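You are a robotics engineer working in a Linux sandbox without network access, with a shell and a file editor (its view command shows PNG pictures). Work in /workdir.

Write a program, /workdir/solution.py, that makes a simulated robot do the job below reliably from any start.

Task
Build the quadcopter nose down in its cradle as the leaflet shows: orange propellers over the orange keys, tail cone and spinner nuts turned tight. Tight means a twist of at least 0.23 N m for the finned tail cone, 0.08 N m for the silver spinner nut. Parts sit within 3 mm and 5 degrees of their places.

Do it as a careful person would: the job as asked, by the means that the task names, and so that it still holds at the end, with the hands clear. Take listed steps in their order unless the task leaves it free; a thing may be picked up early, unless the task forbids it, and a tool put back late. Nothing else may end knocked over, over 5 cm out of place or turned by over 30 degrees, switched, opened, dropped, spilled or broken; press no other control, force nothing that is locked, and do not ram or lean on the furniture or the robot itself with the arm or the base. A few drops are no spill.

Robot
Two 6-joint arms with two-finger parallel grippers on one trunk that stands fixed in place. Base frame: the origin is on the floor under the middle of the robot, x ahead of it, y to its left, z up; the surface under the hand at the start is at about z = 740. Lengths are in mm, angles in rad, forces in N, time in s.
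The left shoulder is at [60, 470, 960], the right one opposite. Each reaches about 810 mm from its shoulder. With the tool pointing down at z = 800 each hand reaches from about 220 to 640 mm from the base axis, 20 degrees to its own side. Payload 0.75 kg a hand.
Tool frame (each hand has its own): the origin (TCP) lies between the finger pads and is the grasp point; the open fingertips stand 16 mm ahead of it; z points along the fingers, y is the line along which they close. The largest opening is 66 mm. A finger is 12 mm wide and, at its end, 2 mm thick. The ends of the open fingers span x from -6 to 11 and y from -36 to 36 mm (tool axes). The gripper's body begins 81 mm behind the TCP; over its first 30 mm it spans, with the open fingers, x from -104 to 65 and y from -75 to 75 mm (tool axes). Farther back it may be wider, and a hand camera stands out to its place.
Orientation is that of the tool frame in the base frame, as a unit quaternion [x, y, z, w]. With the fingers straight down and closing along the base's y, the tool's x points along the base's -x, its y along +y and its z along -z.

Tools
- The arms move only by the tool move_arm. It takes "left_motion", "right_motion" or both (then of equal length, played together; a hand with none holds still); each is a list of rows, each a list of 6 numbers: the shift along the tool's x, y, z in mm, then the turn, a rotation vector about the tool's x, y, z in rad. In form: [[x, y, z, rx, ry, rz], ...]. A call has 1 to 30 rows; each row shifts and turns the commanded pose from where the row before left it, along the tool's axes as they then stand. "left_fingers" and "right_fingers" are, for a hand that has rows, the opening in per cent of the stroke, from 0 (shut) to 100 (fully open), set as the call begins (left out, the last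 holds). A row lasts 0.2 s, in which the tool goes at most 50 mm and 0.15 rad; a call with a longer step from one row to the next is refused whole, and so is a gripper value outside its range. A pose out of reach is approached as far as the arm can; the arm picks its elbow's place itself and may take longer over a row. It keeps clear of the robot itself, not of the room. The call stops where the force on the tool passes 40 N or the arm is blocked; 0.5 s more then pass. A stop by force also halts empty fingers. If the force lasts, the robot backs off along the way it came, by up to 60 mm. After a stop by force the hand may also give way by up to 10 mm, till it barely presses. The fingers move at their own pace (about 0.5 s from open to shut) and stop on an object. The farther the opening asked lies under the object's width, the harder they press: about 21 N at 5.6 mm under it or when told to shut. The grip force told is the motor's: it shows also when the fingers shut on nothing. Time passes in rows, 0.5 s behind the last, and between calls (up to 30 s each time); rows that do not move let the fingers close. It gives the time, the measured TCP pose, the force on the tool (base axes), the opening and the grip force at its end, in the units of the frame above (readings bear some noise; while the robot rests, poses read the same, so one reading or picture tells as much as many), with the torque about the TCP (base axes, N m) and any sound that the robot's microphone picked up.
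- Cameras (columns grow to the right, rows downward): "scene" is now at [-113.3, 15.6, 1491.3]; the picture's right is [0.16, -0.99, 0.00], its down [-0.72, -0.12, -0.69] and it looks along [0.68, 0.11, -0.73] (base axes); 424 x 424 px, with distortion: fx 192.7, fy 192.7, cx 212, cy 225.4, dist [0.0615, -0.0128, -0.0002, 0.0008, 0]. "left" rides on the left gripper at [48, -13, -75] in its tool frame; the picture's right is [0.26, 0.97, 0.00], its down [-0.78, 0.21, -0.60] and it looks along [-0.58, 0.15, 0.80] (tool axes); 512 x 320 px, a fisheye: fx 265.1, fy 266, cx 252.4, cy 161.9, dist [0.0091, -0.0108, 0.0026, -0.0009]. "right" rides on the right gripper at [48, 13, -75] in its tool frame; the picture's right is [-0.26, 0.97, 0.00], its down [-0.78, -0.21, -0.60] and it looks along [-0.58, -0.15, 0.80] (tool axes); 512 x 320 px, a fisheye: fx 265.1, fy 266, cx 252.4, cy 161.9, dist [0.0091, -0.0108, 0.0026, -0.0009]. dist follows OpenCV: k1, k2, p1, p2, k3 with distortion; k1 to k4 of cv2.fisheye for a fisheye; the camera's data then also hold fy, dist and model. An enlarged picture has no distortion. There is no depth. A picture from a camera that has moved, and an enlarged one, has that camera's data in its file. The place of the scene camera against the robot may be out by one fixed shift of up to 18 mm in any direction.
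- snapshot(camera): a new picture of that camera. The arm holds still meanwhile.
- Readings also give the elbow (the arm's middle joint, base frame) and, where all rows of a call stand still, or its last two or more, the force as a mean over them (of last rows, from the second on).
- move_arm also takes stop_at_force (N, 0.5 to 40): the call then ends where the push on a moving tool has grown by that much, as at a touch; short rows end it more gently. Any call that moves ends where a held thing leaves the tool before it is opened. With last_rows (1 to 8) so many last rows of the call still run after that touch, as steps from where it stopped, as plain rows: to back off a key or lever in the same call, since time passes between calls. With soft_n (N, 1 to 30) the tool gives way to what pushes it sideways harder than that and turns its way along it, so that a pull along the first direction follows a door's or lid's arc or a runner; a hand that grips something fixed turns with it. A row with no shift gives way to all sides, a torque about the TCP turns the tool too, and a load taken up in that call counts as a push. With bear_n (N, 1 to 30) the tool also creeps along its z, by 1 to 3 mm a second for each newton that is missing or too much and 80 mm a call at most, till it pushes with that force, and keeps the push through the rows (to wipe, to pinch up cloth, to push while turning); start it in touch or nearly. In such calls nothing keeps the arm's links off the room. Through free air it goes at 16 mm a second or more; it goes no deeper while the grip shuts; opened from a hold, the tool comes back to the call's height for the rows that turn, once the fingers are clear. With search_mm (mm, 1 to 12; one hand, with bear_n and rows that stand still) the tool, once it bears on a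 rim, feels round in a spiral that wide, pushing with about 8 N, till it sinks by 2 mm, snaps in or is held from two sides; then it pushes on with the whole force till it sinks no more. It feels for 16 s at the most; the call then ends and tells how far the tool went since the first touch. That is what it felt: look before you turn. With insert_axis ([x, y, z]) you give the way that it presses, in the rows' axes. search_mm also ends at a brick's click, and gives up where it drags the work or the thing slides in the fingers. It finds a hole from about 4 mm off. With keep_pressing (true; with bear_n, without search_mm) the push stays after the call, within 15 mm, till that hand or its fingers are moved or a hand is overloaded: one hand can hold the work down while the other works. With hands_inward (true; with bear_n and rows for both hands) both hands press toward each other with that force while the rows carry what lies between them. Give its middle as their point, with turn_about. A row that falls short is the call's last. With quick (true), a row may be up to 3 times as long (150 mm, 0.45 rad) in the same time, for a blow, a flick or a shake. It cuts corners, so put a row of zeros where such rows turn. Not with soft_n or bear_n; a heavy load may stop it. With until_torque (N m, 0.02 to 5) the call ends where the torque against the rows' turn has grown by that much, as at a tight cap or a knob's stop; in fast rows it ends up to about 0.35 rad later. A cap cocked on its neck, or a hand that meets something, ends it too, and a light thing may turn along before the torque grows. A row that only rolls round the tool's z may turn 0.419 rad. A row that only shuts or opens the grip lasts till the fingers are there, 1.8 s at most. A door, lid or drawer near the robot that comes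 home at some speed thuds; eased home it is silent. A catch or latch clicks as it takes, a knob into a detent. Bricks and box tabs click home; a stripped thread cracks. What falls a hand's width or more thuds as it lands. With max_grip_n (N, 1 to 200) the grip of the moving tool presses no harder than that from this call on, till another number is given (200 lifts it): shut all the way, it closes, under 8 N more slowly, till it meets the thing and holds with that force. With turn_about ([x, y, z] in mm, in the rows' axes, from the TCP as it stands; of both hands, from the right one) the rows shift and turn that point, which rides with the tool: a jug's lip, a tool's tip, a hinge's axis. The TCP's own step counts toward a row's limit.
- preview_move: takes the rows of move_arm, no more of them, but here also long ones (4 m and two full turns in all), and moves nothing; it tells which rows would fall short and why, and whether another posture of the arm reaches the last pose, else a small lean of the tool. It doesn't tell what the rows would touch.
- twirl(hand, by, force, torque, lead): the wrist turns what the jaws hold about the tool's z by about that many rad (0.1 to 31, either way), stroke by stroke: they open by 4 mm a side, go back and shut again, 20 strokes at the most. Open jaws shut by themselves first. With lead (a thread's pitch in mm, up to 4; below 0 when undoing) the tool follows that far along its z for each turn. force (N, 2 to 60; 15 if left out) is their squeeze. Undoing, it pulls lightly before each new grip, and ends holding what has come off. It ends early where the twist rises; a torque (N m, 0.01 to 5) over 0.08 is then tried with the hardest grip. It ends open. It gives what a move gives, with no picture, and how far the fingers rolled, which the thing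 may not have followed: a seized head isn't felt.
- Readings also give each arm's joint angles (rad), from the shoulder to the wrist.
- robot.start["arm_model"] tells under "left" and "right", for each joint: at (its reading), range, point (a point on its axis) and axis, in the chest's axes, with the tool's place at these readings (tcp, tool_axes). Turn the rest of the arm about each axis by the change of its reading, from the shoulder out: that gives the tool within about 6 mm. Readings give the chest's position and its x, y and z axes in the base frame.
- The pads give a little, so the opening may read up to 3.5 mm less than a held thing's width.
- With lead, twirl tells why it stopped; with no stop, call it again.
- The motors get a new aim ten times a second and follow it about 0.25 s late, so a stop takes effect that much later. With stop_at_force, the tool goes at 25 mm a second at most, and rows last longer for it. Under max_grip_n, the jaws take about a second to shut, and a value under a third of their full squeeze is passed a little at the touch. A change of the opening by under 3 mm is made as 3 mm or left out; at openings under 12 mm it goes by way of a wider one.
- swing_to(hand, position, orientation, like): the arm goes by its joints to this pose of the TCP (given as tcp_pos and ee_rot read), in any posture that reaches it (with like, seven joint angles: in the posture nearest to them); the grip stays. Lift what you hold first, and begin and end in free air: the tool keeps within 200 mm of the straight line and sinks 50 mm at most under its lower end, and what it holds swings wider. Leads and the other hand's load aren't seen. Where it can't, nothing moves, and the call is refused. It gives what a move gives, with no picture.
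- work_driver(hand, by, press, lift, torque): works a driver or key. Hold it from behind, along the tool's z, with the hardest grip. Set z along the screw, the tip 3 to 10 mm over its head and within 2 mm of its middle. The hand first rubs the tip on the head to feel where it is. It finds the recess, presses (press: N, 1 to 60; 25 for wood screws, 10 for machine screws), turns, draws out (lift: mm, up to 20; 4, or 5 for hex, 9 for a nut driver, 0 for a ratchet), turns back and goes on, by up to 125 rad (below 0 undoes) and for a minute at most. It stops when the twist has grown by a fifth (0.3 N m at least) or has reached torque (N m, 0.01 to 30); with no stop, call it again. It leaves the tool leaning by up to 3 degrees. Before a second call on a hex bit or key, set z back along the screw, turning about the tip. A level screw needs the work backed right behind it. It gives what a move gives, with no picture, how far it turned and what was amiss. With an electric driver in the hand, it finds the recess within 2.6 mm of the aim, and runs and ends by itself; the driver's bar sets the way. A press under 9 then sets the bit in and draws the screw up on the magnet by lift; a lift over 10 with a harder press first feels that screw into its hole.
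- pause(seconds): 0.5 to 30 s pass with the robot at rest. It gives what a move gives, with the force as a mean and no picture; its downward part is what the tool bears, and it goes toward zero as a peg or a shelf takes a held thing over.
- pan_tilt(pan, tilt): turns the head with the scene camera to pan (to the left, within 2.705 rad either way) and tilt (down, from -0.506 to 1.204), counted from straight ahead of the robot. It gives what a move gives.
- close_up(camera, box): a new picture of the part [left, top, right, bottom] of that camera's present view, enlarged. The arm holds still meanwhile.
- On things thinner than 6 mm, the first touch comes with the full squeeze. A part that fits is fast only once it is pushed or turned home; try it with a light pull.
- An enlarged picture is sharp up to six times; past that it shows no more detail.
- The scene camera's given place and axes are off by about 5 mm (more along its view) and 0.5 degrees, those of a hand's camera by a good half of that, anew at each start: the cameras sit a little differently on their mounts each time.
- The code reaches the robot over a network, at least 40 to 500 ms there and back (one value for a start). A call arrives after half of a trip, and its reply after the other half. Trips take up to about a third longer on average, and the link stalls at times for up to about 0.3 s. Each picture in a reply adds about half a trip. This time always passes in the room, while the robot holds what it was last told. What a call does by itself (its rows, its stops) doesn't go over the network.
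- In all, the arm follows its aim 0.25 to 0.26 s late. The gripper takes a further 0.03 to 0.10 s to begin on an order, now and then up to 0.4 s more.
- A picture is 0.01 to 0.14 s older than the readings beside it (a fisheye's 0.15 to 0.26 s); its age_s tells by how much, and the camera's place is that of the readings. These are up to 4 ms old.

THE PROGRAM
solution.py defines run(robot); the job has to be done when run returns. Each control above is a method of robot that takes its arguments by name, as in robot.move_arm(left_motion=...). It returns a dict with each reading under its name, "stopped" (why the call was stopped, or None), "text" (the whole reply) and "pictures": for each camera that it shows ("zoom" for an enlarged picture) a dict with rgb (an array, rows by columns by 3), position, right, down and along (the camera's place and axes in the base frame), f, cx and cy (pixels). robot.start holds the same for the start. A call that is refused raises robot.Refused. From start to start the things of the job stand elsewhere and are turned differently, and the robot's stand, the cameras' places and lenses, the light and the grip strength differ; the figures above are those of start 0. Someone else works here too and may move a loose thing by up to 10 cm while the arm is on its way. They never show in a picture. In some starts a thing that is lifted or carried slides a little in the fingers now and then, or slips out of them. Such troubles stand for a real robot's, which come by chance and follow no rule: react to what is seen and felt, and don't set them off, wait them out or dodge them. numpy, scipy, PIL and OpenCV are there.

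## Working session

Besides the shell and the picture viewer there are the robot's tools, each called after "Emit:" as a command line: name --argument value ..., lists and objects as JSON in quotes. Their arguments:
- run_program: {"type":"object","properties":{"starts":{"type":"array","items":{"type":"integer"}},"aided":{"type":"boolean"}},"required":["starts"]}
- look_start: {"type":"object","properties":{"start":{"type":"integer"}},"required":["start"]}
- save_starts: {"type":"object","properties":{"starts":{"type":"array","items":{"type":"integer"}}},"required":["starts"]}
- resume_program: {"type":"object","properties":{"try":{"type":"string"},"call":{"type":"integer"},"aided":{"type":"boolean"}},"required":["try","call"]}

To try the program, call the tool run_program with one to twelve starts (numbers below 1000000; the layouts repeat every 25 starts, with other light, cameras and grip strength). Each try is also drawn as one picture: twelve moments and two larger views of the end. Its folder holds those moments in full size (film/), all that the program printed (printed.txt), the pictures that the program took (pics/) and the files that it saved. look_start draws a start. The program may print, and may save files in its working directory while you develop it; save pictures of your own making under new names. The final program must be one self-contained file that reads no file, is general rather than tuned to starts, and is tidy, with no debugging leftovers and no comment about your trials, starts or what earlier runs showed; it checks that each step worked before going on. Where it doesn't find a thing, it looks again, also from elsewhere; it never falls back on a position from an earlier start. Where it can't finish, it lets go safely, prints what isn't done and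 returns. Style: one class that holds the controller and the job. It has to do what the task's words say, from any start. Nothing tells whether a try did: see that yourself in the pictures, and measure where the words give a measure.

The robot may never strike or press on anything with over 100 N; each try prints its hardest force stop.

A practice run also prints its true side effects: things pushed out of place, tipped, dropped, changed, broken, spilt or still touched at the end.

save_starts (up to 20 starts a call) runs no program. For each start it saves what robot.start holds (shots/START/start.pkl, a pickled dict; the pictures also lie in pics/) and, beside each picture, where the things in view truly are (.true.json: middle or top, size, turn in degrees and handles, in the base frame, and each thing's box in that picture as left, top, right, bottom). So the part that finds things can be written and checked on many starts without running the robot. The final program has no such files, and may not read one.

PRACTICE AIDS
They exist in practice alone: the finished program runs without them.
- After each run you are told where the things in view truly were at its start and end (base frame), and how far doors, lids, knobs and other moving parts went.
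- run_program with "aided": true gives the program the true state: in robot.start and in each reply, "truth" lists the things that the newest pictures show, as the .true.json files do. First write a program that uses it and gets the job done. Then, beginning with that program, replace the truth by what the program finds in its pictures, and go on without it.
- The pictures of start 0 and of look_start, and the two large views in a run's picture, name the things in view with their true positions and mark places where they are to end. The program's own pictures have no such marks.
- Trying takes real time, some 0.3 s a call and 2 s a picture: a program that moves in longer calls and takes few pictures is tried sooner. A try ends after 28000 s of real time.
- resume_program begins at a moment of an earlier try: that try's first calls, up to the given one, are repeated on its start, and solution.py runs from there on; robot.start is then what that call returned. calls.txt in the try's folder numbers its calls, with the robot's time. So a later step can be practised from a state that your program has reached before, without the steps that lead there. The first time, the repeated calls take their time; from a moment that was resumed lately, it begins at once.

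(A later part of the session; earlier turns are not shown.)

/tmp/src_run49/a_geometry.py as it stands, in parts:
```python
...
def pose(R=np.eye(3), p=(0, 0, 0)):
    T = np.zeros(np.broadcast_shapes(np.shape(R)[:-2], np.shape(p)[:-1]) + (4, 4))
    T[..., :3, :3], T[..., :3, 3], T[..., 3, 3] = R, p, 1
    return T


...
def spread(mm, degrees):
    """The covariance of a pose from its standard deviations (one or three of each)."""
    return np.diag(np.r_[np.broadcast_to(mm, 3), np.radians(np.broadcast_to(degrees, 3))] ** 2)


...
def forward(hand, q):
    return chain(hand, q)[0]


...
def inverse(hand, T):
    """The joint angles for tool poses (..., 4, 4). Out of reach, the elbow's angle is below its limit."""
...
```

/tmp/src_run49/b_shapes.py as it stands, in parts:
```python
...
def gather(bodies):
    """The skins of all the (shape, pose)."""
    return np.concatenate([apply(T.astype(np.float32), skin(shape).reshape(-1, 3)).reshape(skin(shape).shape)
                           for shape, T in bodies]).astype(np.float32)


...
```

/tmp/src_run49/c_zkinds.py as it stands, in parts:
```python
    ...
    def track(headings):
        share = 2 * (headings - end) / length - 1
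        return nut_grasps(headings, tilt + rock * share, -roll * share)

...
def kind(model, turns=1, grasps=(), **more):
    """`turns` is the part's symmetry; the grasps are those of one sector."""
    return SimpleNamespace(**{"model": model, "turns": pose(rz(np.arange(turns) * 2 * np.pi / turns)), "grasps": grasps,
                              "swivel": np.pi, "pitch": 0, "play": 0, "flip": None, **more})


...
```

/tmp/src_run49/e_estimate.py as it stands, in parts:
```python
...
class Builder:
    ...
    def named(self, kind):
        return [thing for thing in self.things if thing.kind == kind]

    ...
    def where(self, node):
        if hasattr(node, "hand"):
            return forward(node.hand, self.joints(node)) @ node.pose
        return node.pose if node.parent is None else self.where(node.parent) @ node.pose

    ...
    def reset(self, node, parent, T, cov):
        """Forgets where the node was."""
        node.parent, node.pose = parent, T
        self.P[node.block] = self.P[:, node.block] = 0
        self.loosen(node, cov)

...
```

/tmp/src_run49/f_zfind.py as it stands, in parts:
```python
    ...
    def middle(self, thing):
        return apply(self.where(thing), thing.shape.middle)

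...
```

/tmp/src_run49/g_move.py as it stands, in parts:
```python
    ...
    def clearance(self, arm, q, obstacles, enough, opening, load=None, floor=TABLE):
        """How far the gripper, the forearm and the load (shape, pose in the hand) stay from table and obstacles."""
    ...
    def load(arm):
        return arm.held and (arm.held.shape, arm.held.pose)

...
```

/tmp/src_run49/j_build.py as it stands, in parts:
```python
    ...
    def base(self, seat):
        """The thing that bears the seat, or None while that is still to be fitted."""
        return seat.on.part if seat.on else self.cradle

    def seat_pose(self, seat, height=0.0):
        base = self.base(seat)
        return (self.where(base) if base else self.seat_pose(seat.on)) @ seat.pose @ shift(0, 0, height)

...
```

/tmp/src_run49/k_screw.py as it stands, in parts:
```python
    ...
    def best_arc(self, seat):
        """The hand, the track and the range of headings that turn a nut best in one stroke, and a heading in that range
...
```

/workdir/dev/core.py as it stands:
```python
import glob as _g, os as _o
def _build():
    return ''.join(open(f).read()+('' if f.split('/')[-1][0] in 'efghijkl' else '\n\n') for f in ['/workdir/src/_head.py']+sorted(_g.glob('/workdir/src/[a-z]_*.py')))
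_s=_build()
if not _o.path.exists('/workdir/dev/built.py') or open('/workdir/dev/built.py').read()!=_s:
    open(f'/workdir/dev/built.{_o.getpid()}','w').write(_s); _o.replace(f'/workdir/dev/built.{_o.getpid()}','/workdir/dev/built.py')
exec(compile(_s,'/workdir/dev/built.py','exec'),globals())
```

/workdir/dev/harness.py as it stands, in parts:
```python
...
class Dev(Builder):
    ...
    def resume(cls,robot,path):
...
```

```bash
cd /workdir/dev; cat t38.py; cat > t46.py <<'EOF'
from harness import *
M=pickle.load(open(f'/workdir/runs/{sys.argv[1]}/moves.pkl','rb'))
lo,hi=map(int,sys.argv[2:4])
print(len(M))
for i,m in list(enumerate(M))[lo:hi]:
    h=m['hand']; A,B=forward(h,m['want']),forward(h,m['q'])
    print(i,h,m['rows'],'want',m['want'],'cmd-want',(m['cmd']-m['want'])*57.3,'q-want',(m['q']-m['want'])*57.3,'dp',(B-A)[:3,3])
EOF
python3 - <<'EOF'
import sys; sys.path.insert(0,'/workdir/dev')
from harness import *
M=pickle.load(open(f'/workdir/runs/049_start13/moves.pkl','rb'))
print([i for i,m in enumerate(M) if m['held']=='nut'])
print(LOWEST,HIGHEST)
EOF
grep -n "" /workdir/runs/049_start13/calls.txt | sed -n '1096,1104p' | cut -c1-200; grep "TEXT" /workdir/runs/049_start13/log.txt | tail -40 | cut -c1-260 | awk '{$1="";$2="";print}' | sort -k2 | uniq -f1 -c | sort -rn | head
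```

```text
import re,sys,numpy as np,cv2
rows=[]
for l in open(f'/workdir/runs/{sys.argv[1]}/log.txt'):
    m=re.search(r'stroke (\S+) \[(.*?)\] (\S+) \[(.*?)\] \[\(\[(.*?)\], (\S+)\)\](?: astray \[(.*)\])?',l)
    if m: rows.append([float(m[1]),*map(float,m[2].split()),float(m[3]),*map(float,m[4].split(',')),*map(float,m[5].split(',')),float(m[6]),*map(float,(m[7] or '0 0 0').split())])
A=np.array(rows); d=-((np.diff(A[:,11],prepend=A[0,11])+180)%360-180)
print(len(A),d.sum())
S=[('dyaw',d,-10,20),('open',A[:,4],13.5,16),('ey',A[:,2],-5,5),('ez',A[:,3],-5,5),('tz',A[:,7],-.1,.3),('y',A[:,9]-A[0,9],-12,12),('z',A[:,10],954,966),('ay',A[:,13],-8,8),('az',A[:,14],-4,4)]
im=np.full((100*len(S),1400,3),255,np.uint8)
for k,(n,v,lo,hi) in enumerate(S):
    cv2.line(im,(0,100*k),(1400,100*k),(0,0,0)); y0=int(100*k+100-100*(0-lo)/(hi-lo)); cv2.line(im,(0,y0),(1400,y0),(200,200,200)) if lo<0 else 0
    for i,x in enumerate(v): cv2.circle(im,(int(i*1399/len(v)),int(100*k+100-100*(np.clip(x,lo,hi)-lo)/(hi-lo))),1,(0,0,255),-1)
    cv2.putText(im,f'{n} {lo}..{hi}',(3,100*k+14),0,.5,(255,0,0))
cv2.imwrite('/workdir/v/a.png',im)
[329, 330, 331, 343, 344, 346, 347, 348, 349, 350, 351, 352, 353, 355]
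[-1.3  -1.2   0.32 -2.9   0.2  -2.93] [2.   1.19 2.95 2.9  2.1  2.93]
1096:1096 1409.1 s close_up
1097:1097 1410.2 s move_arm
1098:1098 1413.2 s move_arm
1099:1099 1415.7 s move_arm
1100:1100 1418.5 s move_arm
1101:1101 1421.0 s move_arm
1102:1102 1423.9 s move_arm
1103:1103 1426.5 s move_arm
1104:1104 1426.6 s close_up
     39   c1516] TEXT stops so far: 1, the hardest at 49 N
      1   c1571] TEXT stops so far: 1, the hardest at 49 N | stopped in row 10 (left hand): the held thing left the tool; the commanded pose is now the measured one
```

```bash
cd /workdir/dev; python3 t46.py 049_start13 358 374; python3 t46.py 049_start13 440 452
```

```text
698
358 right 17 want [ 0.69  0.72  0.9   0.18  0.62 -0.54] cmd-want [ 0.55 -0.19 -1.83  0.03 -0.28  0.17] q-want [ 0.4  -0.28  0.33  0.14 -0.22  0.33] dp [-3.76  3.38  1.4 ]
359 right 17 want [ 0.28 -0.61  1.94 -0.13  1.56  0.25] cmd-want [ 0.18 -0.54 -0.42 -0.37  0.36  1.  ] q-want [-0.18 -0.4   0.13 -0.03 -0.27 -0.27] dp [-0.34 -0.91  1.02]
360 left 11 want [ 0.5   0.77  0.93  0.67  0.69 -0.86] cmd-want [ 0.27 -2.04 -0.12 -0.23 -0.54  0.38] q-want [ 0.29  0.13 -0.24 -0.66  0.08  0.51] dp [-1.23 -2.18 -0.7 ]
361 left 4 want [ 0.52  0.89  0.77  0.61  0.71 -0.79] cmd-want [ 0.18 -0.51 -1.46 -0.08 -0.09  0.29] q-want [-0.03 -0.22  0.   -0.02  0.07  0.07] dp [0.01 0.33 2.57]
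362 left 6 want [ 0.58  0.9   0.68  0.26  0.76 -0.33] cmd-want [ 0.2  -0.45 -1.47 -0.15 -0.16  0.27] q-want [ 0.13 -0.51  0.88  0.26 -0.73 -0.36] dp [-1.34 -1.2   1.49]
363 left 1 want [ 0.58  0.9   0.69  0.27  0.76 -0.33] cmd-want [-0.47 -0.35 -0.88 -0.2  -0.46  0.34] q-want [ 0.06 -0.09  0.31 -0.08 -0.09  0.19] dp [-0.73 -0.07 -1.09]
364 left 10 want [ 0.42  1.05  0.58  1.08  0.97 -1.39] cmd-want [-0.49 -0.38 -1.56  0.57  0.13 -0.55] q-want [ 0.08 -0.76  0.81  0.82 -0.28 -0.69] dp [-1.23 -1.18  5.8 ]
365 left 9 want [ 0.58  0.9   0.68  0.26  0.77 -0.33] cmd-want [ 0.16 -0.34 -1.59 -0.18 -0.05  0.29] q-want [-0.03 -0.14  0.   -0.    0.13 -0.01] dp [-0.12  0.39  1.35]
366 left 10 want [ 0.42  1.05  0.58  1.08  0.97 -1.39] cmd-want [-0.48 -0.34 -1.56  0.57  0.09 -0.54] q-want [ 0.13 -0.41 -0.03  0.37 -0.06  0.33] dp [-0.84 -1.79  6.24]
367 left 9 want [ 0.58  0.9   0.68  0.26  0.77 -0.33] cmd-want [ 0.17 -0.3  -1.59 -0.18 -0.09  0.29] q-want [-0.02  0.34 -0.9   0.03  0.68 -0.16] dp [ 0.27 -0.5   1.12]
368 left 10 want [ 0.42  1.05  0.58  1.08  0.97 -1.39] cmd-want [-0.47 -0.4  -1.38  0.56 -0.05 -0.52] q-want [ 0.17 -0.95  1.    0.8  -0.84 -0.55] dp [-0.33 -1.69  7.  ]
369 left 9 want [ 0.58  0.9   0.68  0.26  0.77 -0.33] cmd-want [ 0.18 -0.37 -1.41 -0.2  -0.22  0.37] q-want [ 0.13 -0.68  1.26 -0.23 -0.76  0.27] dp [-1.43  0.21  0.39]
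370 left 1 want [ 0.58  0.9   0.69  0.25  0.75 -0.33] cmd-want [ 0.15 -0.22 -1.64 -0.12 -0.53 -0.55] q-want [ 0.01 -0.12  0.02 -0.31 -0.12 -0.14] dp [0.53 0.42 1.47]
371 left 10 want [ 0.43  1.07  0.53  1.05  0.99 -1.36] cmd-want [-0.47 -0.24 -1.6   0.61  0.08 -0.49] q-want [-0.05 -1.01  1.37  1.09 -0.46 -0.87] dp [-0.68  0.14  5.71]
372 left 9 want [ 0.58  0.92  0.64  0.24  0.79 -0.32] cmd-want [ 0.15 -0.2  -1.63 -0.02 -0.08  0.29] q-want [-0.02 -0.42  0.62  0.39 -0.38 -0.3 ] dp [-0.68 -0.07  1.56]
373 left 10 want [ 0.43  1.07  0.53  1.05  0.99 -1.36] cmd-want [-0.47 -0.17 -1.66  0.58  0.13 -0.47] q-want [ 0.09  0.05 -0.86  0.37  0.13  0.23] dp [-0.02 -2.04  6.29]
698
440 left 10 want [ 0.43  1.07  0.55  1.07  0.98 -1.38] cmd-want [-0.57 -0.84 -0.59  0.5  -0.52 -0.44] q-want [ 0.22 -0.38 -0.4  -0.37 -0.5   1.35] dp [ 0.85 -1.88  7.04]
441 left 9 want [ 0.58  0.91  0.67  0.25  0.78 -0.33] cmd-want [ 0.2  -0.81 -0.62  0.04 -0.69  0.02] q-want [ 0.12  0.6  -1.63 -0.43  0.96  0.6 ] dp [ 0.59 -1.67  2.52]
442 left 1 want [ 0.58  0.92  0.64  0.24  0.81 -0.32] cmd-want [-0.58 -1.58  0.03  0.33 -0.77 -0.09] q-want [ 0.03 -0.28  0.33  0.17 -0.17  0.2 ] dp [-0.67 -0.35  1.48]
443 left 10 want [ 0.43  1.06  0.55  1.06  0.98 -1.37] cmd-want [-0.58 -0.91 -0.42  0.48 -0.56 -0.48] q-want [ 0.26 -0.79  0.75  0.24 -0.79  0.24] dp [-0.55 -2.18  5.57]
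444 left 9 want [ 0.58  0.92  0.65  0.24  0.79 -0.31] cmd-want [ 0.17 -0.87 -0.45  0.08 -0.73 -0.16] q-want [-0.03  0.29 -0.99  0.06  0.74  0.08] dp [ 0.3  -0.45  2.27]
445 left 10 want [ 0.43  1.06  0.55  1.06  0.98 -1.37] cmd-want [-0.57 -0.93 -0.37  0.46 -0.64 -0.47] q-want [ 0.08 -0.62  0.22 -0.21 -0.48  1.1 ] dp [ 0.81 -0.25  5.95]
446 left 9 want [ 0.58  0.92  0.65  0.24  0.79 -0.31] cmd-want [ 0.18 -0.9  -0.4   0.03 -0.81 -0.15] q-want [-0.03  0.08 -0.47  0.    0.25 -0.34] dp [ 0.57 -0.06  2.07]
447 left 10 want [ 0.43  1.06  0.55  1.06  0.98 -1.37] cmd-want [-0.56 -0.93 -0.37  0.46 -0.65 -0.43] q-want [ 0.13 -0.02 -0.89 -0.52  0.06  1.46] dp [ 0.48 -1.25  5.25]
448 left 9 want [ 0.58  0.92  0.65  0.24  0.79 -0.31] cmd-want [ 0.19 -0.89 -0.4   0.03 -0.82 -0.02] q-want [ 0.03 -0.1   0.15 -0.12 -0.19  0.35] dp [ 0.08 -0.06  0.44]
449 left 10 want [ 0.43  1.06  0.55  1.06  0.98 -1.38] cmd-want [-0.56 -0.9  -0.42  0.46 -0.59 -0.45] q-want [ 0.19 -0.95  0.94  0.22 -0.93  0.44] dp [ 0.17 -1.26  6.2 ]
450 left 9 want [ 0.58  0.91  0.66  0.25  0.78 -0.33] cmd-want [ 0.19 -0.87 -0.45  0.06 -0.76 -0.12] q-want [ 0.16  0.32 -0.96 -0.25  0.78  0.38] dp [-0.8  -1.7   1.44]
451 left 1 want [ 0.58  0.91  0.64  0.24  0.8  -0.32] cmd-want [-0.57 -1.57 -0.18  0.08 -0.85 -0.18] q-want [ 0.07  0.15 -0.59 -0.25  0.62 -0.01] dp [-0.53 -0.43  1.06]
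```

```bash
cd /workdir; cat > dev/t47.py <<'EOF'
import re,sys,numpy as np
np.set_printoptions(precision=1,suppress=True,linewidth=200)
for f in sys.argv[1:]:
    E=[];name=None
    def out():
        if E:
            A=np.array(E); print(f,name,len(A),'err',A[:,:3].mean(0),'sd',A[:,:3].std(0),'T',(100*A[:,4:7].mean(0)).round(),'astray',A[:,7:].mean(0),A[:,7:].std(0))
    for l in open(f'/workdir/runs/{f}/log.txt'):
        if ' arc ' in l: out(); E=[]; name=l.split('] ',1)[1].rsplit(']',1)[0][4:]
        m=re.search(r'stroke (\S+) \[(.*?)\] (\S+) \[(.*?)\] .*astray \[(.*)\]',l)
        if m: E.append([*map(float,m[2].split()),float(m[3]),*map(float,m[4].split(',')),*map(float,m[5].split())])
    out()
EOF
python3 dev/t47.py $(cd runs; ls -d 049_*) | sed 's/049_start//'
```

```text
13 left (-60, 9, 4) [327.5  300.   318.33 50 err [-0.9 -0.7  5.8] sd [0.7 0.9 0.9] T [1. 8. 5.] astray [ 1.8 -0.2 -2. ] [0.5 1.  0.6]
13 left (66, -6, 4) [130. 120. 130. 34 err [-0.3  1.5  0.4] sd [0.9 1.1 1.4] T [ 1. 10.  5.] astray [ 0.3 -2.3 -1. ] [0.7 0.8 0.9]
13 left (-60, 9, 4) [327.5  300.   318.33 3 err [-0.7 -2.3  9.6] sd [0.2 0.5 0.8] T [-1. -1.  6.] astray [ 2.4  2.7 -3.1] [0. 0. 0.]
13 left (-57, 6, 4) [325.  302.5 317.5 2 err [-0.3 -1.3  2.6] sd [0.5 0.4 0.1] T [-1.  2.  7.] astray [-0.1 -0.1 -1.2] [0. 0. 0.]
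13 left (-51, 3, 4) [330.   310.   318.33 17 err [-2.1 -3.5  2.3] sd [0.8 1.1 1.9] T [-3.  4. 16.] astray [-0.1  0.3 -0.7] [0.5 1.2 0.7]
20 left (-30, 0, 0) [347.5 272.5 310.  6 err [0.8 2.2 5.4] sd [1.  0.6 3.8] T [-1. -8.  6.] astray [ 3.9  0.6 -2.1] [0.4 0.9 0.3]
20 left (-30, 0, 0) [322.5  275.   310.62 44 err [0.7 0.4 0.5] sd [0.9 1.  0.9] T [ 2. -5.  8.] astray [ 0.6  0.8 -0.7] [0.9 1.  1. ]
20 right (-51, 0, 0) [407.5 287.5 327.5 22 err [-0.4  1.1  1. ] sd [0.8 0.7 1. ] T [ 3. -5.  5.] astray [ 0.8 -1.5 -0.9] [1.6 0.5 0.5]
20 right (-45, 0, 0) [400. 290. 345. 13 err [-1.3  1.3  1.3] sd [0.6 0.2 0.9] T [-3.  2. 13.] astray [ 1.6 -1.8 -1.4] [0.7 0.3 0.2]
20 left (0, 0, 0) [270.  112.5 270.  21 err [ 0.7  0.  -1.7] sd [1.4 0.4 1.1] T [-0. -2.  8.] astray [-0.8  2.6 -1.2] [1.6 0.5 0.5]
20 left (0, 0, 0) [235.   77.5 235.  20 err [ 1.1  1.3 -0.3] sd [0.9 1.3 1. ] T [-3.  3.  9.] astray [-1.6 -0.7 -1.3] [0.5 1.  0.2]
21 left (-66, 9, 4) [117.5 102.5 117.5 69 err [-2.4  0.5  2.9] sd [1.  1.  1.4] T [ 6. 18.  4.] astray [ 0.4 -1.2 -0.1] [0.8 1.1 0.9]
21 left (60, -9, 4) [302.5 287.5 302.5 81 err [-1.1 -1.1  3.1] sd [0.7 1.  1.3] T [ 3. 17.  4.] astray [ 0.4 -0.4 -0.8] [0.6 1.5 0.8]
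21 left (-60, 9, 4) [135.   102.5  124.17 35 err [-1.6  0.5  1.4] sd [0.6 1.6 1.2] T [ 5. 10. 11.] astray [ 0.9 -1.3 -0.6] [0.7 1.2 0.7]
21 right (-51, 0, 0) [190.  70. 110. 25 err [-0.5 -0.3 -1.1] sd [1.1 0.6 1.3] T [ 1. -5.  7.] astray [-0.5 -1.1 -0.8] [1.3 0.6 0.5]
21 left (-30, 0, 0) [492.5  340.   416.25 22 err [-0.   0.6  0.3] sd [1.  1.2 0.5] T [ 5. -3.  7.] astray [ 1.2  0.9 -1.3] [0.9 0.4 0.4]
21 left (-10, 0, 0) [355.   197.5  276.25 1 err [ 0.9 -1.4  0.5] sd [0. 0. 0.] T [0. 7. 7.] astray [-3.8  1.8 -3. ] [0. 0. 0.]
23 left (-42, 0, 0) [315.   282.5  301.46 74 err [ 0.8 -1.9  0.8] sd [0.7 1.2 0.9] T [ 1. -4.  8.] astray [ 0.1  0.  -0.6] [0.4 0.6 0.2]
23 right (-51, 0, 0) [467.5 347.5 387.5 26 err [-0.7  0.2 -0.7] sd [1.1 0.5 1.4] T [-3. -2.  7.] astray [ 0.9 -1.  -1. ] [1.4 0.4 0.5]
23 left (0, 0, 0) [202.5   45.   189.38 16 err [0.3 0.3 0.4] sd [0.8 0.4 0.7] T [ 3. -1.  6.] astray [-1.6  1.2  1.1] [1.3 0.3 0.2]
23 left (0, 0, 0) [200.   42.5 200.  21 err [ 1.1 -0.7  0.5] sd [0.6 0.2 0.7] T [ 1. -2. 15.] astray [1.1 2.6 0.7] [0.4 0.1 0.3]
23 left (0, 0, 0) [262.5 105.  262.5 22 err [ 1.2 -0.7  0.7] sd [1.6 1.3 1. ] T [-0. -0.  7.] astray [-1.   0.6 -0.6] [0.3 1.8 0.4]
3 right (-57, -9, 4) [127.5   92.5  101.25 42 err [ 1.6 -1.4  0.4] sd [0.7 1.6 1. ] T [  5. -13.   3.] astray [ 1.1  0.2 -1.7] [0.6 1.3 0.5]
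3 right (-57, -9, 0) [130.    90.   103.33 58 err [ 2.4 -1.2  0.6] sd [0.8 0.9 0.9] T [ 6. -3.  3.] astray [ 1.  -0.5 -1.9] [0.8 0.6 0.7]
3 right (-10, 0, 0) [372.5  215.   293.75 29 err [ 1.2 -1.2  0.2] sd [0.9 0.7 0.7] T [-1.  1.  9.] astray [-0.6 -0.8 -0.7] [1.2 0.6 0.7]
3 right (-20, 0, 0) [460.   312.5  386.25 24 err [-0.7  0.7  0.1] sd [1.2 1.  0.8] T [ 4. -1. 12.] astray [-0.7  1.4 -0.9] [0.2 0.2 0.6]
3 left (-20, 0, 0) [382.5  225.   303.75 20 err [ 0.  -0.2 -0.3] sd [1.6 1.2 0.8] T [ 2. -3. 10.] astray [ 1.3  1.3 -2. ] [0.7 0.7 0.7]
5 right (-48, 0, 0) [320.   267.5  280.62 49 err [ 0.6 -0.3  1.3] sd [0.7 1.  0.9] T [2. 9. 4.] astray [ 4.   1.6 -4.4] [0.4 0.5 0.4]
5 left (-20, 0, 0) [422.5  265.   343.75 23 err [-0.2  0.1  0.3] sd [1.3 1.  0.6] T [ 1. -4.  7.] astray [ 2.1  1.5 -2. ] [1.  0.3 0.5]
5 right (0, 0, 0) [157.5    0.   131.25 22 err [ 0.8  0.8 -1. ] sd [0.5 1.  1.2] T [-0. -0.  9.] astray [-3.5 -0.8 -1.7] [0.4 1.  0.5]
5 right (0, 0, 0) [157.5    0.    39.38 22 err [ 0.7  0.9 -0.6] sd [0.8 0.5 0.8] T [-5.  3.  8.] astray [-0.1 -1.4 -0.4] [1.4 0.6 0.7]
6 left (54, -9, 4) [290.  262.5 290.  90 err [ 0.1 -0.   0.8] sd [0.9 1.1 1.2] T [ 4. 21.  6.] astray [-0.5 -0.5 -1.1] [0.4 0.9 0.6]
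6 right (-57, 0, 0) [415. 335. 355. 35 err [-1.9  2.   0.6] sd [0.8 0.6 0.9] T [ 3. -3.  7.] astray [ 2.5 -2.3 -1.2] [1.  0.7 0.5]
6 left (0, 0, 0) [307.5  150.   294.38 22 err [1.3 0.1 1. ] sd [1.3 0.6 1. ] T [-5. -4. 13.] astray [-1.2  0.4  1.7] [1.6 0.4 0.4]
6 left (0, 0, 0) [220.   62.5 220.  22 err [1.7 2.4 1.7] sd [0.8 1.3 0.8] T [-7.  4. 12.] astray [-3.3 -1.4 -3.5] [1.1 0.5 1.4]
7 right (45, 0, 0) [305. 265. 305. 31 err [-0.1  0.  -0.8] sd [0.9 1.1 1.4] T [-1.  4.  5.] astray [ 0.6  0.2 -0.7] [0.2 0.7 0.5]
7 right (-48, 0, 0) [125.  85.  85. 31 err [ 0.4 -0.   0.2] sd [0.6 0.9 1. ] T [0. 6. 6.] astray [ 0.5  1.  -1.1] [0.6 1.6 0.5]
7 right (-48, 0, 0) [122.5  82.5  82.5 14 err [-0.4 -1.3  1.2] sd [0.7 0.8 0.5] T [ 1. -2.  7.] astray [ 4.7  1.1 -4.3] [0.8 1.4 0.9]
7 left (-30, 0, 0) [480.   322.5  401.25 22 err [2.5 0.1 2.3] sd [1.9 1.1 1.1] T [ 6. -1. 11.] astray [ 2.   0.6 -1.9] [1.1 0.6 0.6]
7 right (0, 0, 0) [157.5   0.    0.  20 err [-1.3  1.3  1.4] sd [0.9 1.1 0.6] T [ 0. -1.  7.] astray [-0.1 -0.5 -0.3] [1.4 1.4 1.5]
7 right (0, 0, 0) [157.5    0.    39.38 20 err [-1.   0.6  1.1] sd [1.3 0.5 1.1] T [6. 3. 8.] astray [ 1.3 -0.4  0.1] [1.1 0.5 0.4]
8 left (-63, 6, 0) [272.5 237.5 272.5 73 err [-1.7  0.4  2. ] sd [0.6 1.3 0.9] T [ 9. -8.  9.] astray [ 1.9  1.4 -2.9] [0.7 1.1 0.7]
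8 right (-51, 0, 0) [197.5   75.   115.83 2 err [ 1.6 -2.1  1.2] sd [5.7 6.2 0.6] T [-4. -4.  7.] astray [ 2.6 -3.6 -2.1] [0. 0. 0.]
8 right (-45, 0, 0) [190.    82.5  136.25 25 err [-0.8  1.3  0.6] sd [1.  0.5 1. ] T [ 3.  1. 10.] astray [ 1.  -0.9 -1.1] [1.1 0.6 0.8]
8 left (0, 0, 0) [217.5  60.  217.5 22 err [ 0.1 -0.9  0.1] sd [1.3 0.5 0.7] T [ 6. -1.  8.] astray [ 0.2  1.9 -1.3] [1.6 0.3 0.3]
8 left (0, 0, 0) [207.5  50.  207.5 14 err [ 1.7 -0.4  0.3] sd [1.2 0.4 0.8] T [ 3.  3. 11.] astray [-1.5  1.8 -0.8] [1.3 0.5 0.3]
8 left (0, 0, 0) [260.  102.5 260.  23 err [ 2.   0.9 -0.6] sd [1.2 1.5 1. ] T [-7.  4.  9.] astray [-2.4  0.1 -3.4] [0.3 0.7 1.1]
```

```bash
cd /workdir/dev; export OPENBLAS_NUM_THREADS=1; cat > t48.py <<'EOF'
from harness import *
def setup(path):
  b=Dev.resume(None,path); b.setbacks=0
  for a in b.arms: a.held=None
  far=max([s for s in b.seats if s.kind=='nut'],key=lambda s:b.seat_pose(s)[0,3])
  for seat in b.seats:
    if seat.part is None and (seat.kind!='nut' or seat is far):
        th=[t for t in b.named(seat.kind) if not t.fitted][0]
        b.reset(th,b.base(seat),seat.pose,spread(.1,.1)); seat.part=th; th.fitted=True; seat.turned=0
  return b,far
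def show(b,seat,tag):
  arc=b.best_arc(seat); h=np.linspace(arc.end,arc.start,7); arm=arc.arm
  P=b.seat_pose(seat,1)@arc.track(h); q=inverse(arm.hand,P); near=[]
  for t in b.things:
    if t.fitted and t is not seat.part and t.parent is not b.base(seat) and t is not b.base(seat):
        c=b.clearance(arm,q,gather([(t.shape,b.where(t))]),15,NUT_OPENING)
        if c.min()<9: near.append(f'{t.kind[:6]} {c.min():.1f}')
  print(tag,arm.hand,arc.hold,f'end {np.degrees(arc.end):.0f} arc {np.degrees(arc.start-arc.end):.0f} worth {arc.worth:.2f} elbow {(q[:,2]-arm.errors[2]).min():.2f} q1 {q[:,1].max():.2f} q4 {q[:,4].min():.2f}',near,flush=True)
def head(b,t,deg):
  T=b.where(t); t.pose=t.pose@pose(rz(np.radians(deg)-np.arctan2(T[1,0],T[0,0])))
if __name__=='__main__':
 for path in sys.argv[1:]:
  b,far=setup(path); print(path,b.seat_pose(far)[:3,3]); show(b,far,'as is')
  cone=b.named('cone')[0]; props=[t for t in b.things if 'propeller' in t.kind]
  allt=b.things; b.things=[t for t in allt if t not in props]; show(b,far,'no props')
  for d in range(0,90,15): head(b,cone,d); show(b,far,f'no props, cone {d}')
  b.things=[t for t in allt if t is not cone]
  for d in range(0,180,30):
    for p in props: head(b,p,d)
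    show(b,far,f'no cone, props {d}')
EOF
(python3 t48.py ../runs/049_start21/ck_s12.pkl ../runs/049_start23/ck_s12.pkl > /tmp/a.txt &) ; python3 t48.py ../runs/049_start13/ck_s12.pkl ../runs/049_start6/ck_s12.pkl; sleep 5; cat /tmp/a.txt
```

```text
../runs/049_start13/ck_s12.pkl [650.21  45.29 948.4 ]
as is left (-60, 9, 4) end 285 arc 28 worth 0.07 elbow 0.57 q1 1.05 q4 0.68 ['cone -0.4', 'orange 6.6']
no props left (-60, 9, 4) end 285 arc 28 worth 0.07 elbow 0.57 q1 1.05 q4 0.68 ['cone -0.4']
no props, cone 0 left (66, -6, 4) end 102 arc 10 worth 0.02 elbow 0.54 q1 1.09 q4 0.84 ['cone 5.9']
no props, cone 15 left (-63, 9, 4) end 285 arc 20 worth 0.07 elbow 0.63 q1 1.04 q4 0.71 ['cone 1.6']
no props, cone 30 left (-69, 3, 4) end 285 arc 17 worth 0.09 elbow 0.63 q1 1.04 q4 0.53 ['cone 7.3']
no props, cone 45 left (-72, 3, 4) end 282 arc 20 worth 0.09 elbow 0.57 q1 1.08 q4 0.50 ['cone 6.8']
no props, cone 60 left (-66, 9, 4) end 282 arc 15 worth 0.06 elbow 0.57 q1 1.08 q4 0.80 ['cone 7.8']
no props, cone 75 left (-57, 6, 4) end 288 arc 22 worth 0.06 elbow 0.51 q1 1.05 q4 0.74 ['cone 1.3']
no cone, props 0 left (-60, 0, 0) end 295 arc 60 worth 0.56 elbow 0.65 q1 0.96 q4 0.34 []
no cone, props 30 left (-60, 0, 0) end 295 arc 60 worth 0.56 elbow 0.65 q1 0.96 q4 0.34 []
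no cone, props 60 left (-60, 0, 0) end 295 arc 60 worth 0.56 elbow 0.65 q1 0.96 q4 0.34 []
no cone, props 90 left (-60, 0, 0) end 295 arc 60 worth 0.56 elbow 0.65 q1 0.96 q4 0.34 []
no cone, props 120 left (-57, 0, 0) end 300 arc 50 worth 0.50 elbow 0.68 q1 0.93 q4 0.44 []
no cone, props 150 left (-57, 0, 0) end 300 arc 50 worth 0.50 elbow 0.68 q1 0.93 q4 0.44 []
../runs/049_start6/ck_s12.pkl [648.47 148.23 950.05]
as is left (-57, 6, 4) end 278 arc 28 worth 0.22 elbow 0.69 q1 0.96 q4 0.72 ['cone 6.2']
no props left (-57, 6, 4) end 278 arc 28 worth 0.22 elbow 0.69 q1 0.96 q4 0.72 ['cone 6.2']
no props, cone 0 left (-48, 9, 0) end 280 arc 35 worth 0.28 elbow 0.68 q1 0.94 q4 0.86 ['cone 7.7']
no props, cone 15 left (-57, 6, 4) end 278 arc 28 worth 0.22 elbow 0.69 q1 0.96 q4 0.72 ['cone 5.9']
no props, cone 30 left (-72, 0, 0) end 275 arc 28 worth 0.20 elbow 0.70 q1 1.01 q4 0.66 ['cone 8.3']
no props, cone 45 left (-36, 0, 0) end 298 arc 62 worth 0.33 elbow 0.51 q1 0.93 q4 0.93 ['cone 4.7']
no props, cone 60 left (42, -3, 0) end 107 arc 32 worth 0.30 elbow 0.67 q1 0.89 q4 0.82 ['cone 7.1']
no props, cone 75 left (42, -3, 0) end 107 arc 35 worth 0.33 elbow 0.67 q1 0.89 q4 0.81 []
no cone, props 0 left (-54, 0, 0) end 282 arc 97 worth 1.11 elbow 0.70 q1 0.91 q4 0.32 []
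no cone, props 30 left (-54, 0, 0) end 282 arc 97 worth 1.11 elbow 0.70 q1 0.91 q4 0.32 []
no cone, props 60 left (-54, 0, 0) end 282 arc 97 worth 1.11 elbow 0.70 q1 0.91 q4 0.32 []
no cone, props 90 left (-54, 0, 0) end 282 arc 97 worth 1.11 elbow 0.70 q1 0.91 q4 0.32 []
no cone, props 120 left (-54, 0, 0) end 282 arc 97 worth 1.11 elbow 0.70 q1 0.91 q4 0.32 []
no cone, props 150 left (-54, 0, 0) end 282 arc 97 worth 1.11 elbow 0.70 q1 0.91 q4 0.32 []
../runs/049_start21/ck_s12.pkl [646.81  51.51 949.85]
as is left (-60, 9, 4) end 282 arc 20 worth 0.09 elbow 0.60 q1 1.04 q4 0.79 ['cone 6.2']
no props left (-60, 9, 4) end 282 arc 20 worth 0.09 elbow 0.60 q1 1.04 q4 0.79 ['cone 6.2']
no props, cone 0 left (-60, 9, 4) end 282 arc 22 worth 0.07 elbow 0.60 q1 1.04 q4 0.75 ['cone -0.6']
no props, cone 15 left (-60, 9, 4) end 282 arc 22 worth 0.11 elbow 0.60 q1 1.04 q4 0.75 ['cone 4.2']
no props, cone 30 left (-72, 0, 4) end 282 arc 20 worth 0.12 elbow 0.66 q1 1.03 q4 0.48 ['cone 7.5']
no props, cone 45 left (-72, 3, 4) end 280 arc 23 worth 0.11 elbow 0.59 q1 1.08 q4 0.49 ['cone 6.8']
no props, cone 60 left (-60, 9, 4) end 282 arc 20 worth 0.09 elbow 0.60 q1 1.04 q4 0.79 ['cone 6.2']
no props, cone 75 left (-60, 9, 4) end 282 arc 28 worth 0.14 elbow 0.60 q1 1.04 q4 0.67 ['cone 1.5']
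no cone, props 0 left (-57, 0, 0) end 295 arc 60 worth 0.61 elbow 0.68 q1 0.94 q4 0.39 []
no cone, props 30 left (-57, 0, 0) end 295 arc 60 worth 0.61 elbow 0.68 q1 0.94 q4 0.39 []
no cone, props 60 left (-57, 0, 0) end 295 arc 60 worth 0.61 elbow 0.68 q1 0.94 q4 0.39 []
no cone, props 90 left (-57, 0, 0) end 295 arc 60 worth 0.61 elbow 0.68 q1 0.94 q4 0.39 []
no cone, props 120 left (-57, 0, 0) end 295 arc 60 worth 0.61 elbow 0.68 q1 0.94 q4 0.39 []
no cone, props 150 left (-57, 0, 0) end 295 arc 60 worth 0.61 elbow 0.68 q1 0.94 q4 0.39 []
../runs/049_start23/ck_s12.pkl [601.6   94.4  948.98]
as is left (42, 0, 0) end 98 arc 42 worth 0.30 elbow 0.54 q1 0.94 q4 0.68 ['cone 6.4']
no props left (42, 0, 0) end 98 arc 42 worth 0.30 elbow 0.54 q1 0.94 q4 0.68 ['cone 6.4']
no props, cone 0 left (-48, 0, 0) end 278 arc 33 worth 0.30 elbow 0.68 q1 0.89 q4 0.61 []
no props, cone 15 left (-57, 9, 0) end 268 arc 38 worth 0.27 elbow 0.64 q1 1.01 q4 0.68 ['cone 7.4']
no props, cone 30 left (-30, 0, 0) end 312 arc 35 worth 0.28 elbow 0.57 q1 0.87 q4 1.13 ['cone 6.9']
no props, cone 45 left (-30, 0, 0) end 302 arc 48 worth 0.37 elbow 0.53 q1 0.89 q4 1.13 ['cone 7.7']
no props, cone 60 left (42, 0, 0) end 98 arc 42 worth 0.31 elbow 0.54 q1 0.94 q4 0.68 ['cone 6.4']
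no props, cone 75 left (42, 0, 0) end 102 arc 37 worth 0.39 elbow 0.70 q1 0.86 q4 0.68 []
no cone, props 0 left (-54, 0, 0) end 275 arc 102 worth 1.17 elbow 0.73 q1 0.89 q4 0.31 []
no cone, props 30 left (-54, 0, 0) end 275 arc 102 worth 1.17 elbow 0.73 q1 0.89 q4 0.31 []
no cone, props 60 left (-54, 0, 0) end 275 arc 102 worth 1.17 elbow 0.73 q1 0.89 q4 0.31 []
no cone, props 90 left (-54, 0, 0) end 275 arc 102 worth 1.17 elbow 0.73 q1 0.89 q4 0.31 []
no cone, props 120 left (-54, 0, 0) end 275 arc 102 worth 1.17 elbow 0.73 q1 0.89 q4 0.31 []
no cone, props 150 left (-54, 0, 0) end 275 arc 102 worth 1.17 elbow 0.73 q1 0.89 q4 0.31 []
```

```bash
cd /workdir; grep -B14 -m1 "SETBACK.*missed" runs/049_start8/log.txt | cut -c1-190; echo; grep -B10 -m1 "SETBACK.*missed" runs/049_start7/log.txt | cut -c1-190; echo; grep -B8 -m1 "SETBACK.*not seen on" runs/049_start20/log.txt | cut -c1-190; echo; grep -h "gauge True cone" runs/04[579]_*/log.txt | cut -c1-100 | awk '{print $NF}' | tr '\n' ' '; for s in 13 3 20 23 5 6 7 8 21; do grep "gauge True cone" runs/049_start$s/log.txt | tail -1; done
```

```text
[1758s cpu152 c1375]   fit 647 scene wing q0.74 n43 d0.3/-1.5 r0.0
[1758s cpu152 c1375] sunk nut [0.25 0.19 5.6 ] rot [ 1.26 -0.83 -1.18] [3.9, 1.4, 7.2] 14.7
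[1773s cpu152 c1381]   fit 648 right nut q0.69 n117 d0.2/-1.1 r0.7
[1773s cpu152 c1382]   fit 649 right wing q0.67 n338 d0.1/-1.2 r0.6
[1778s cpu153 c1384]   fit 650 right nut q0.68 n115 d0.4/0.5 r0.6
[1778s cpu153 c1385]   fit 651 right wing q0.51 n214 d1.0/-1.2 r0.4
[1778s cpu153 c1385] gauge True nut [ 0.2  -0.31  4.95] rot [  0.23   0.31 -23.59]
[1778s cpu153 c1385] arc right (-51, 0, 0) [197.5   75.   115.83] 24.0731013017585
[1784s cpu153 c1387]   fit 652 right wing q0.72 n340 d0.3/-0.4 r0.2
[1784s cpu153 c1388]   fit 653 right nut q0.64 n115 d0.4/1.5 r0.7
[1789s cpu154 c1391]   fit 654 right wing q0.52 n220 d0.5/-1.5 r0.4
[1789s cpu154 c1392]   fit 655 right nut q0.63 n116 d0.2/2.7 r0.2
[1796s cpu154 c1395]    stroke 2136 [-4.05  4.09  0.68] 14.3 [-0.03, -0.08, 0.09] [([491.0, -7.0, 961.0], 64.0)] astray [ 2.58 -3.61 -2.12]
[1806s cpu154 c1397]    stroke 2015 [ 7.35 -8.21  1.79] 0.0 [-0.06, -0.01, 0.05] [([495.0, -2.0, 965.0], 68.0)] astray [ 2.58 -3.61 -2.12]
[1806s cpu154 c1397] SETBACK RuntimeError('the fingers missed the nut') stroke:2501 < twist_nut:2527 < screw_nut:2550 < install:2640 < install:80 < advance:2719

[1463s cpu135 c1204]    stroke 1108 [-0.31  1.19 -0.64] 14.0 [-0.01, 0.01, 0.03] [([547.0, -47.0, 958.0], 37.0)] astray [0.72 0.25 0.09]
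[1465s cpu135 c1206]   fit 590 right wing q0.67 n56 d0.3/0.2 r1.2
[1465s cpu135 c1207]   fit 591 right nut q0.77 n104 d0.8/0.6 r1.1
[1470s cpu135 c1209]    stroke 1069 [ 0.84  0.17 -2.07] 14.1 [0.02, 0.01, 0.04] [([548.0, -49.0, 958.0], -6.0)] astray [ 0.93  0.69 -0.39]
[1475s cpu135 c1211]    stroke 1030 [0.63 0.13 0.66] 14.0 [-0.01, 0.05, 0.09] [([548.0, -49.0, 958.0], -51.0)] astray [ 0.93  0.69 -0.39]
[1475s cpu135 c1211]    still False [14.  14.  14.  14.1 14.  14.1 14. ] [0.02 0.04 0.04 0.08 0.03 0.04 0.09] 13.9
[1480s cpu135 c1213]    stroke 1265 [0.64 1.04 0.27] 14.1 [0.01, 0.0, 0.07] [([548.0, -49.0, 958.0], -96.0)] astray [ 0.93  0.69 -0.39]
[1483s cpu135 c1215]   fit 592 right wing q0.67 n65 d0.2/0.3 r0.5
[1483s cpu135 c1216]   fit 593 right nut q0.75 n103 d0.9/1.3 r1.0
[1489s cpu135 c1220]    stroke 1225 [ 3.22 -4.13 -4.23] 0.0 [0.02, 0.02, 0.02] [([547.0, -43.0, 958.0], -88.0)] astray [ 1.29  0.69 -1.24]
[1489s cpu135 c1220] SETBACK RuntimeError('the fingers missed the nut') stroke:2501 < twist_nut:2527 < screw_nut:2550 < install:2640 < install:80 < advance:2719

[1392s cpu137 c1076]    stroke 1973 [1.4  2.05 6.9 ] 15.0 [-0.04, -0.05, 0.03] [([598.0, 102.0, 959.0], -114.0)] astray [ 3.45 -0.32 -2.42]
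[1396s cpu138 c1078]   fit 523 left wing q0.63 n256 d1.8/0.8 r1.2
[1396s cpu138 c1079]   fit 524 left nut q0.67 n122 d0.3/-0.2 r0.8
[1403s cpu138 c1083]    stroke 1899 [ 2.02  1.25 12.49] 14.0 [-0.05, -0.07, 0.01] [([598.0, 103.0, 959.0], 176.0)] astray [ 4.28  1.43 -1.78]
[1411s cpu138 c1085]    stroke 1825 [-0.56  1.49  3.11] 14.0 [0.01, -0.07, 0.08] [([597.0, 104.0, 960.0], 88.0)] astray [ 4.28  1.43 -1.78]
[1420s cpu138 c1089]    stroke 1751 [-0.35  2.78  1.02] 15.0 [0.04, -0.17, 0.05] [([597.0, 104.0, 959.0], 12.0)] astray [ 4.28  1.43 -1.78]
[1424s cpu138 c1091]   fit 525 left wing q0.31 n258 d3.3/0.6 r2.4
[1424s cpu138 c1092]   fit 526 left nut q0.39 n101 d4.1/-2.4 r2.7
[1424s cpu138 c1092] SETBACK RuntimeError('the nut is not seen on its motor') stroke:2494 < twist_nut:2527 < screw_nut:2550 < install:2640 < install:80 < advance:2719

-39.83] -0.14] -23.27] 0.12] -39.47] -14.97] -33.97] -0.05] -38.18] 0.9] 40.39] -1.26] -34.98] 0.44] -38.92] -0.06] -32.15] ] -41.09] -0.06] -40.02] 0.15] -39.34] 0.33] -39.13] 0.37] -39.75] ] -28.67] -0.53] -39.73] -0.03] -33.15] 0.65] -37.42] ] -39.07] -0.08] -41.82] 0.63] -38.66] ] -43.36] -0.13] [946s cpu102 c712] gauge True cone [0.42 0.03 0.43] rot [-0.07 -0.2  -0.  ]
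[930s cpu142 c678] gauge True cone [-0.38 -0.2   0.58] rot [ 0.33 -0.02  0.9 ]
[954s cpu106 c734] gauge True cone [-0.01  0.23  0.66] rot [-0.12 -0.11 -0.53]
[857s cpu98 c719] gauge True cone [0.5  0.49 0.51] rot [-0.13  0.06  0.65]
[1044s cpu93 c682] gauge True cone [0.04 0.33 0.53] rot [-0.12  0.03 -0.08]
[1165s cpu148 c966] gauge True cone [-0.36  0.57  0.77] rot [-0.03 -0.2   0.63]
[962s cpu108 c794] gauge True cone [-0.02  0.63  1.07] rot [0.16 0.2  0.1 ]
[964s cpu110 c790] gauge True cone [0.98 0.33 1.22] rot [ 0.35 -0.25 -0.13]
[1255s cpu121 c758] gauge True cone [-0.16  0.07  0.59] rot [-0.09  0.08 -0.03]
```

```bash
cd /workdir/dev; cat > t49.py <<'EOF'
from harness import *
T={3:[(491,106,-134),(596,-1,66),(489,-105,164),(385,1,45)],20:[(490,204,-35),(595,97,118),(487,-7,-151),(383,100,-133)],23:[(491,-5,-149),(596,100,-44),(489,206,148),(385,98,70)],5:[(442,55,73),(546,-52,-127),(439,-157,-134),(335,-50,-135)],7:[(441,56,-107),(545,-51,-111),(439,-156,43),(335,-49,43)],8:[(490,204,-47),(594,97,-78),(487,-7,-157),(383,100,-134)],6:[(644,146,-133),(433,151,-128)]}
for n,L in T.items():
    b=Dev.resume(None,f'../runs/049_start{n}/ck_s12.pkl'); out=[]
    for x,y,yaw in L:
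        t=min([t for t in b.things if 'propeller' in t.kind],key=lambda t:np.hypot(*(b.middle(t)[:2]-(x,y)))); P=b.where(t)
        out.append((x,round((yaw-np.degrees(np.arctan2(P[1,0],P[0,0]))+90)%180-90)))
    print(n,out)
EOF
python3 t49.py; grep -B22 -m1 "SETBACK.*not in its seat" ../runs/049_start6/log.txt | cut -c1-120; grep -B8 "SETBACK.*\(cone has\|controller is\)" ../runs/049_start6/log.txt | cut -c1-140
```

```text
3 [(491, 17), (596, 21), (489, -16), (385, -15)]
20 [(490, -5), (595, -5), (487, -16), (383, -15)]
23 [(491, -13), (596, 1), (489, -1), (385, 10)]
5 [(442, -2), (546, 8), (439, 2), (335, -16)]
7 [(441, 28), (545, 10), (439, -3), (335, -18)]
8 [(490, -1), (594, -18), (487, -22), (383, -14)]
6 [(644, 61), (433, -9)]
[3081s cpu227 c2110]   fit 903 scene nut q0.82 n36 d0.3/0.3 r0.5
[3081s cpu227 c2111]   fit 904 scene wing q0.90 n137 d1.1/-1.9 r0.4
[3081s cpu227 c2112]   fit 905 scene white propeller q0.89 n57 d0.5/1.5 r5.2
[3081s cpu227 c2113]   fit 906 scene nut q0.84 n28 d0.5/2.1 r0.3
[3081s cpu228 c2114]   fit 907 scene wing q0.82 n151 d1.8/-1.0 r1.2
[3081s cpu228 c2115]   fit 908 scene orange propeller q0.58 n57 d1.1/-0.7 r0.9
[3081s cpu228 c2116]   fit 909 scene nut q0.88 n34 d1.7/-0.0 r0.9
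[3081s cpu228 c2117]   fit 910 scene wing q0.80 n52 d1.0/-0.8 r0.5
[3081s cpu228 c2118]   fit 911 scene white propeller q0.44 n41 d1.4/1.3 r0.8
[3087s cpu228 c2120]   fit 912 left white propeller q0.44 n209 d9.6/-4.0 r6.2
[3087s cpu228 c2121]   fit 913 left wing q0.62 n383 d1.6/-1.0 r1.4
[3092s cpu229 c2123]   fit 914 right white propeller q0.24 n184 d1.2/-0.1 r1.3
[3092s cpu229 c2124]   fit 915 right wing q0.66 n294 d1.8/-1.7 r0.6
[3094s cpu229 c2126]   fit 916 left white propeller q0.62 n173 d7.4/0.8 r16.3
[3094s cpu230 c2127]   fit 917 left wing q0.60 n320 d1.6/-1.0 r0.5
[3096s cpu230 c2129]   fit 918 right white propeller q0.46 n94 d6.9/2.8 r27.0
[3096s cpu230 c2130]   fit 919 right wing q0.64 n360 d0.6/-0.9 r0.2
[3101s cpu230 c2132]   fit 920 left white propeller q0.45 n185 d11.0/6.6 r28.0
[3101s cpu231 c2133]   fit 921 left wing q0.57 n287 d0.9/-0.7 r0.2
[3105s cpu231 c2135]   fit 922 left white propeller q0.55 n202 d12.5/-5.3 r18.3
[3105s cpu231 c2136]   fit 923 left wing q0.66 n389 d0.4/-1.0 r0.5
[3105s cpu231 c2136] gauge True white propeller [ 2.47 -6.12  3.41] rot [  8.96 -15.46  30.84]
[3105s cpu231 c2136] SETBACK RuntimeError('the white propeller is not in its seat') gauge:2337 < look_over:2697 < advanc
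[847s cpu109 c687]   fit 335 right controller q0.74 n380 d1.2/-0.7 r0.4
[847s cpu109 c687] fetch right inf False
[847s cpu110 c687]   swap 17.393353146412665 relay 2.248038469680431
[851s cpu110 c689]   fit 336 right controller q0.70 n366 d0.1/-0.3 r0.3
[857s cpu110 c694]    lower left 1.8 lag 5.2
[859s cpu110 c697]   fit 337 right controller q0.69 n400 d1.2/-2.4 r0.5
[869s cpu111 c700]   fit 338 left controller q0.12 n400 d0.5/-0.4 r0.2
[872s cpu111 c702]   fit 339 left controller q0.11 n400 d0.2/-0.2 r0.0
[872s cpu111 c702] SETBACK RuntimeError('the controller is not where it was') pick_for:2107 < fetch:2144 < fit:2310 < install:2639 < install
--
[951s cpu122 c802] SEAT 15 cone [545.01 146.3  925.12]
[955s cpu122 c804]   fit 406 right cone q0.77 n400 d1.1/-2.2 r0.3
[960s cpu123 c806]   fit 407 right cone q0.77 n400 d4.1/-2.1 r0.8
[966s cpu123 c808]   fit 408 right cone q0.81 n400 d4.2/2.3 r0.8
[971s cpu123 c810]   fit 409 right cone q0.86 n400 d2.4/-2.0 r0.6
[971s cpu126 c810] pick_for cone [inf 0.5] [0.03 7.54] [ inf 2.89]
[978s cpu126 c812]   fit 410 right cone q0.77 n400 d2.1/0.2 r0.6
[980s cpu126 c814]   fit 411 right cone q0.73 n400 d4.1/6.0 r10.0
[980s cpu126 c814] SETBACK RuntimeError('the cone has moved') grip:1990 < pick:2066 < pick_for:2124 < fetch:2144 < fit:2310 < install:2639 <
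--
[989s cpu127 c823]   fit 417 scene nut q0.90 n29 d1.0/0.7 r2.1
[989s cpu127 c824]   fit 418 scene nut q0.84 n29 d0.2/-0.1 r0.2
[989s cpu127 c825]   fit 419 scene nut q0.87 n31 d2.2/9.4 r1.1
[989s cpu127 c826] SEAT 15 cone [544.97 146.25 925.03]
[994s cpu128 c828]   fit 420 right cone q0.85 n400 d0.5/-0.4 r0.6
[994s cpu131 c828] pick_for cone [ inf 0.38] [0.03 7.53] [ inf 2.82]
[1002s cpu131 c830]   fit 421 right cone q0.79 n400 d2.7/-2.1 r4.8
[1003s cpu131 c832]   fit 422 right cone q0.73 n400 d3.4/8.1 r8.9
[1003s cpu131 c832] SETBACK RuntimeError('the cone has moved') grip:1990 < pick:2066 < pick_for:2124 < fetch:2144 < fit:2310 < install:2639 
```

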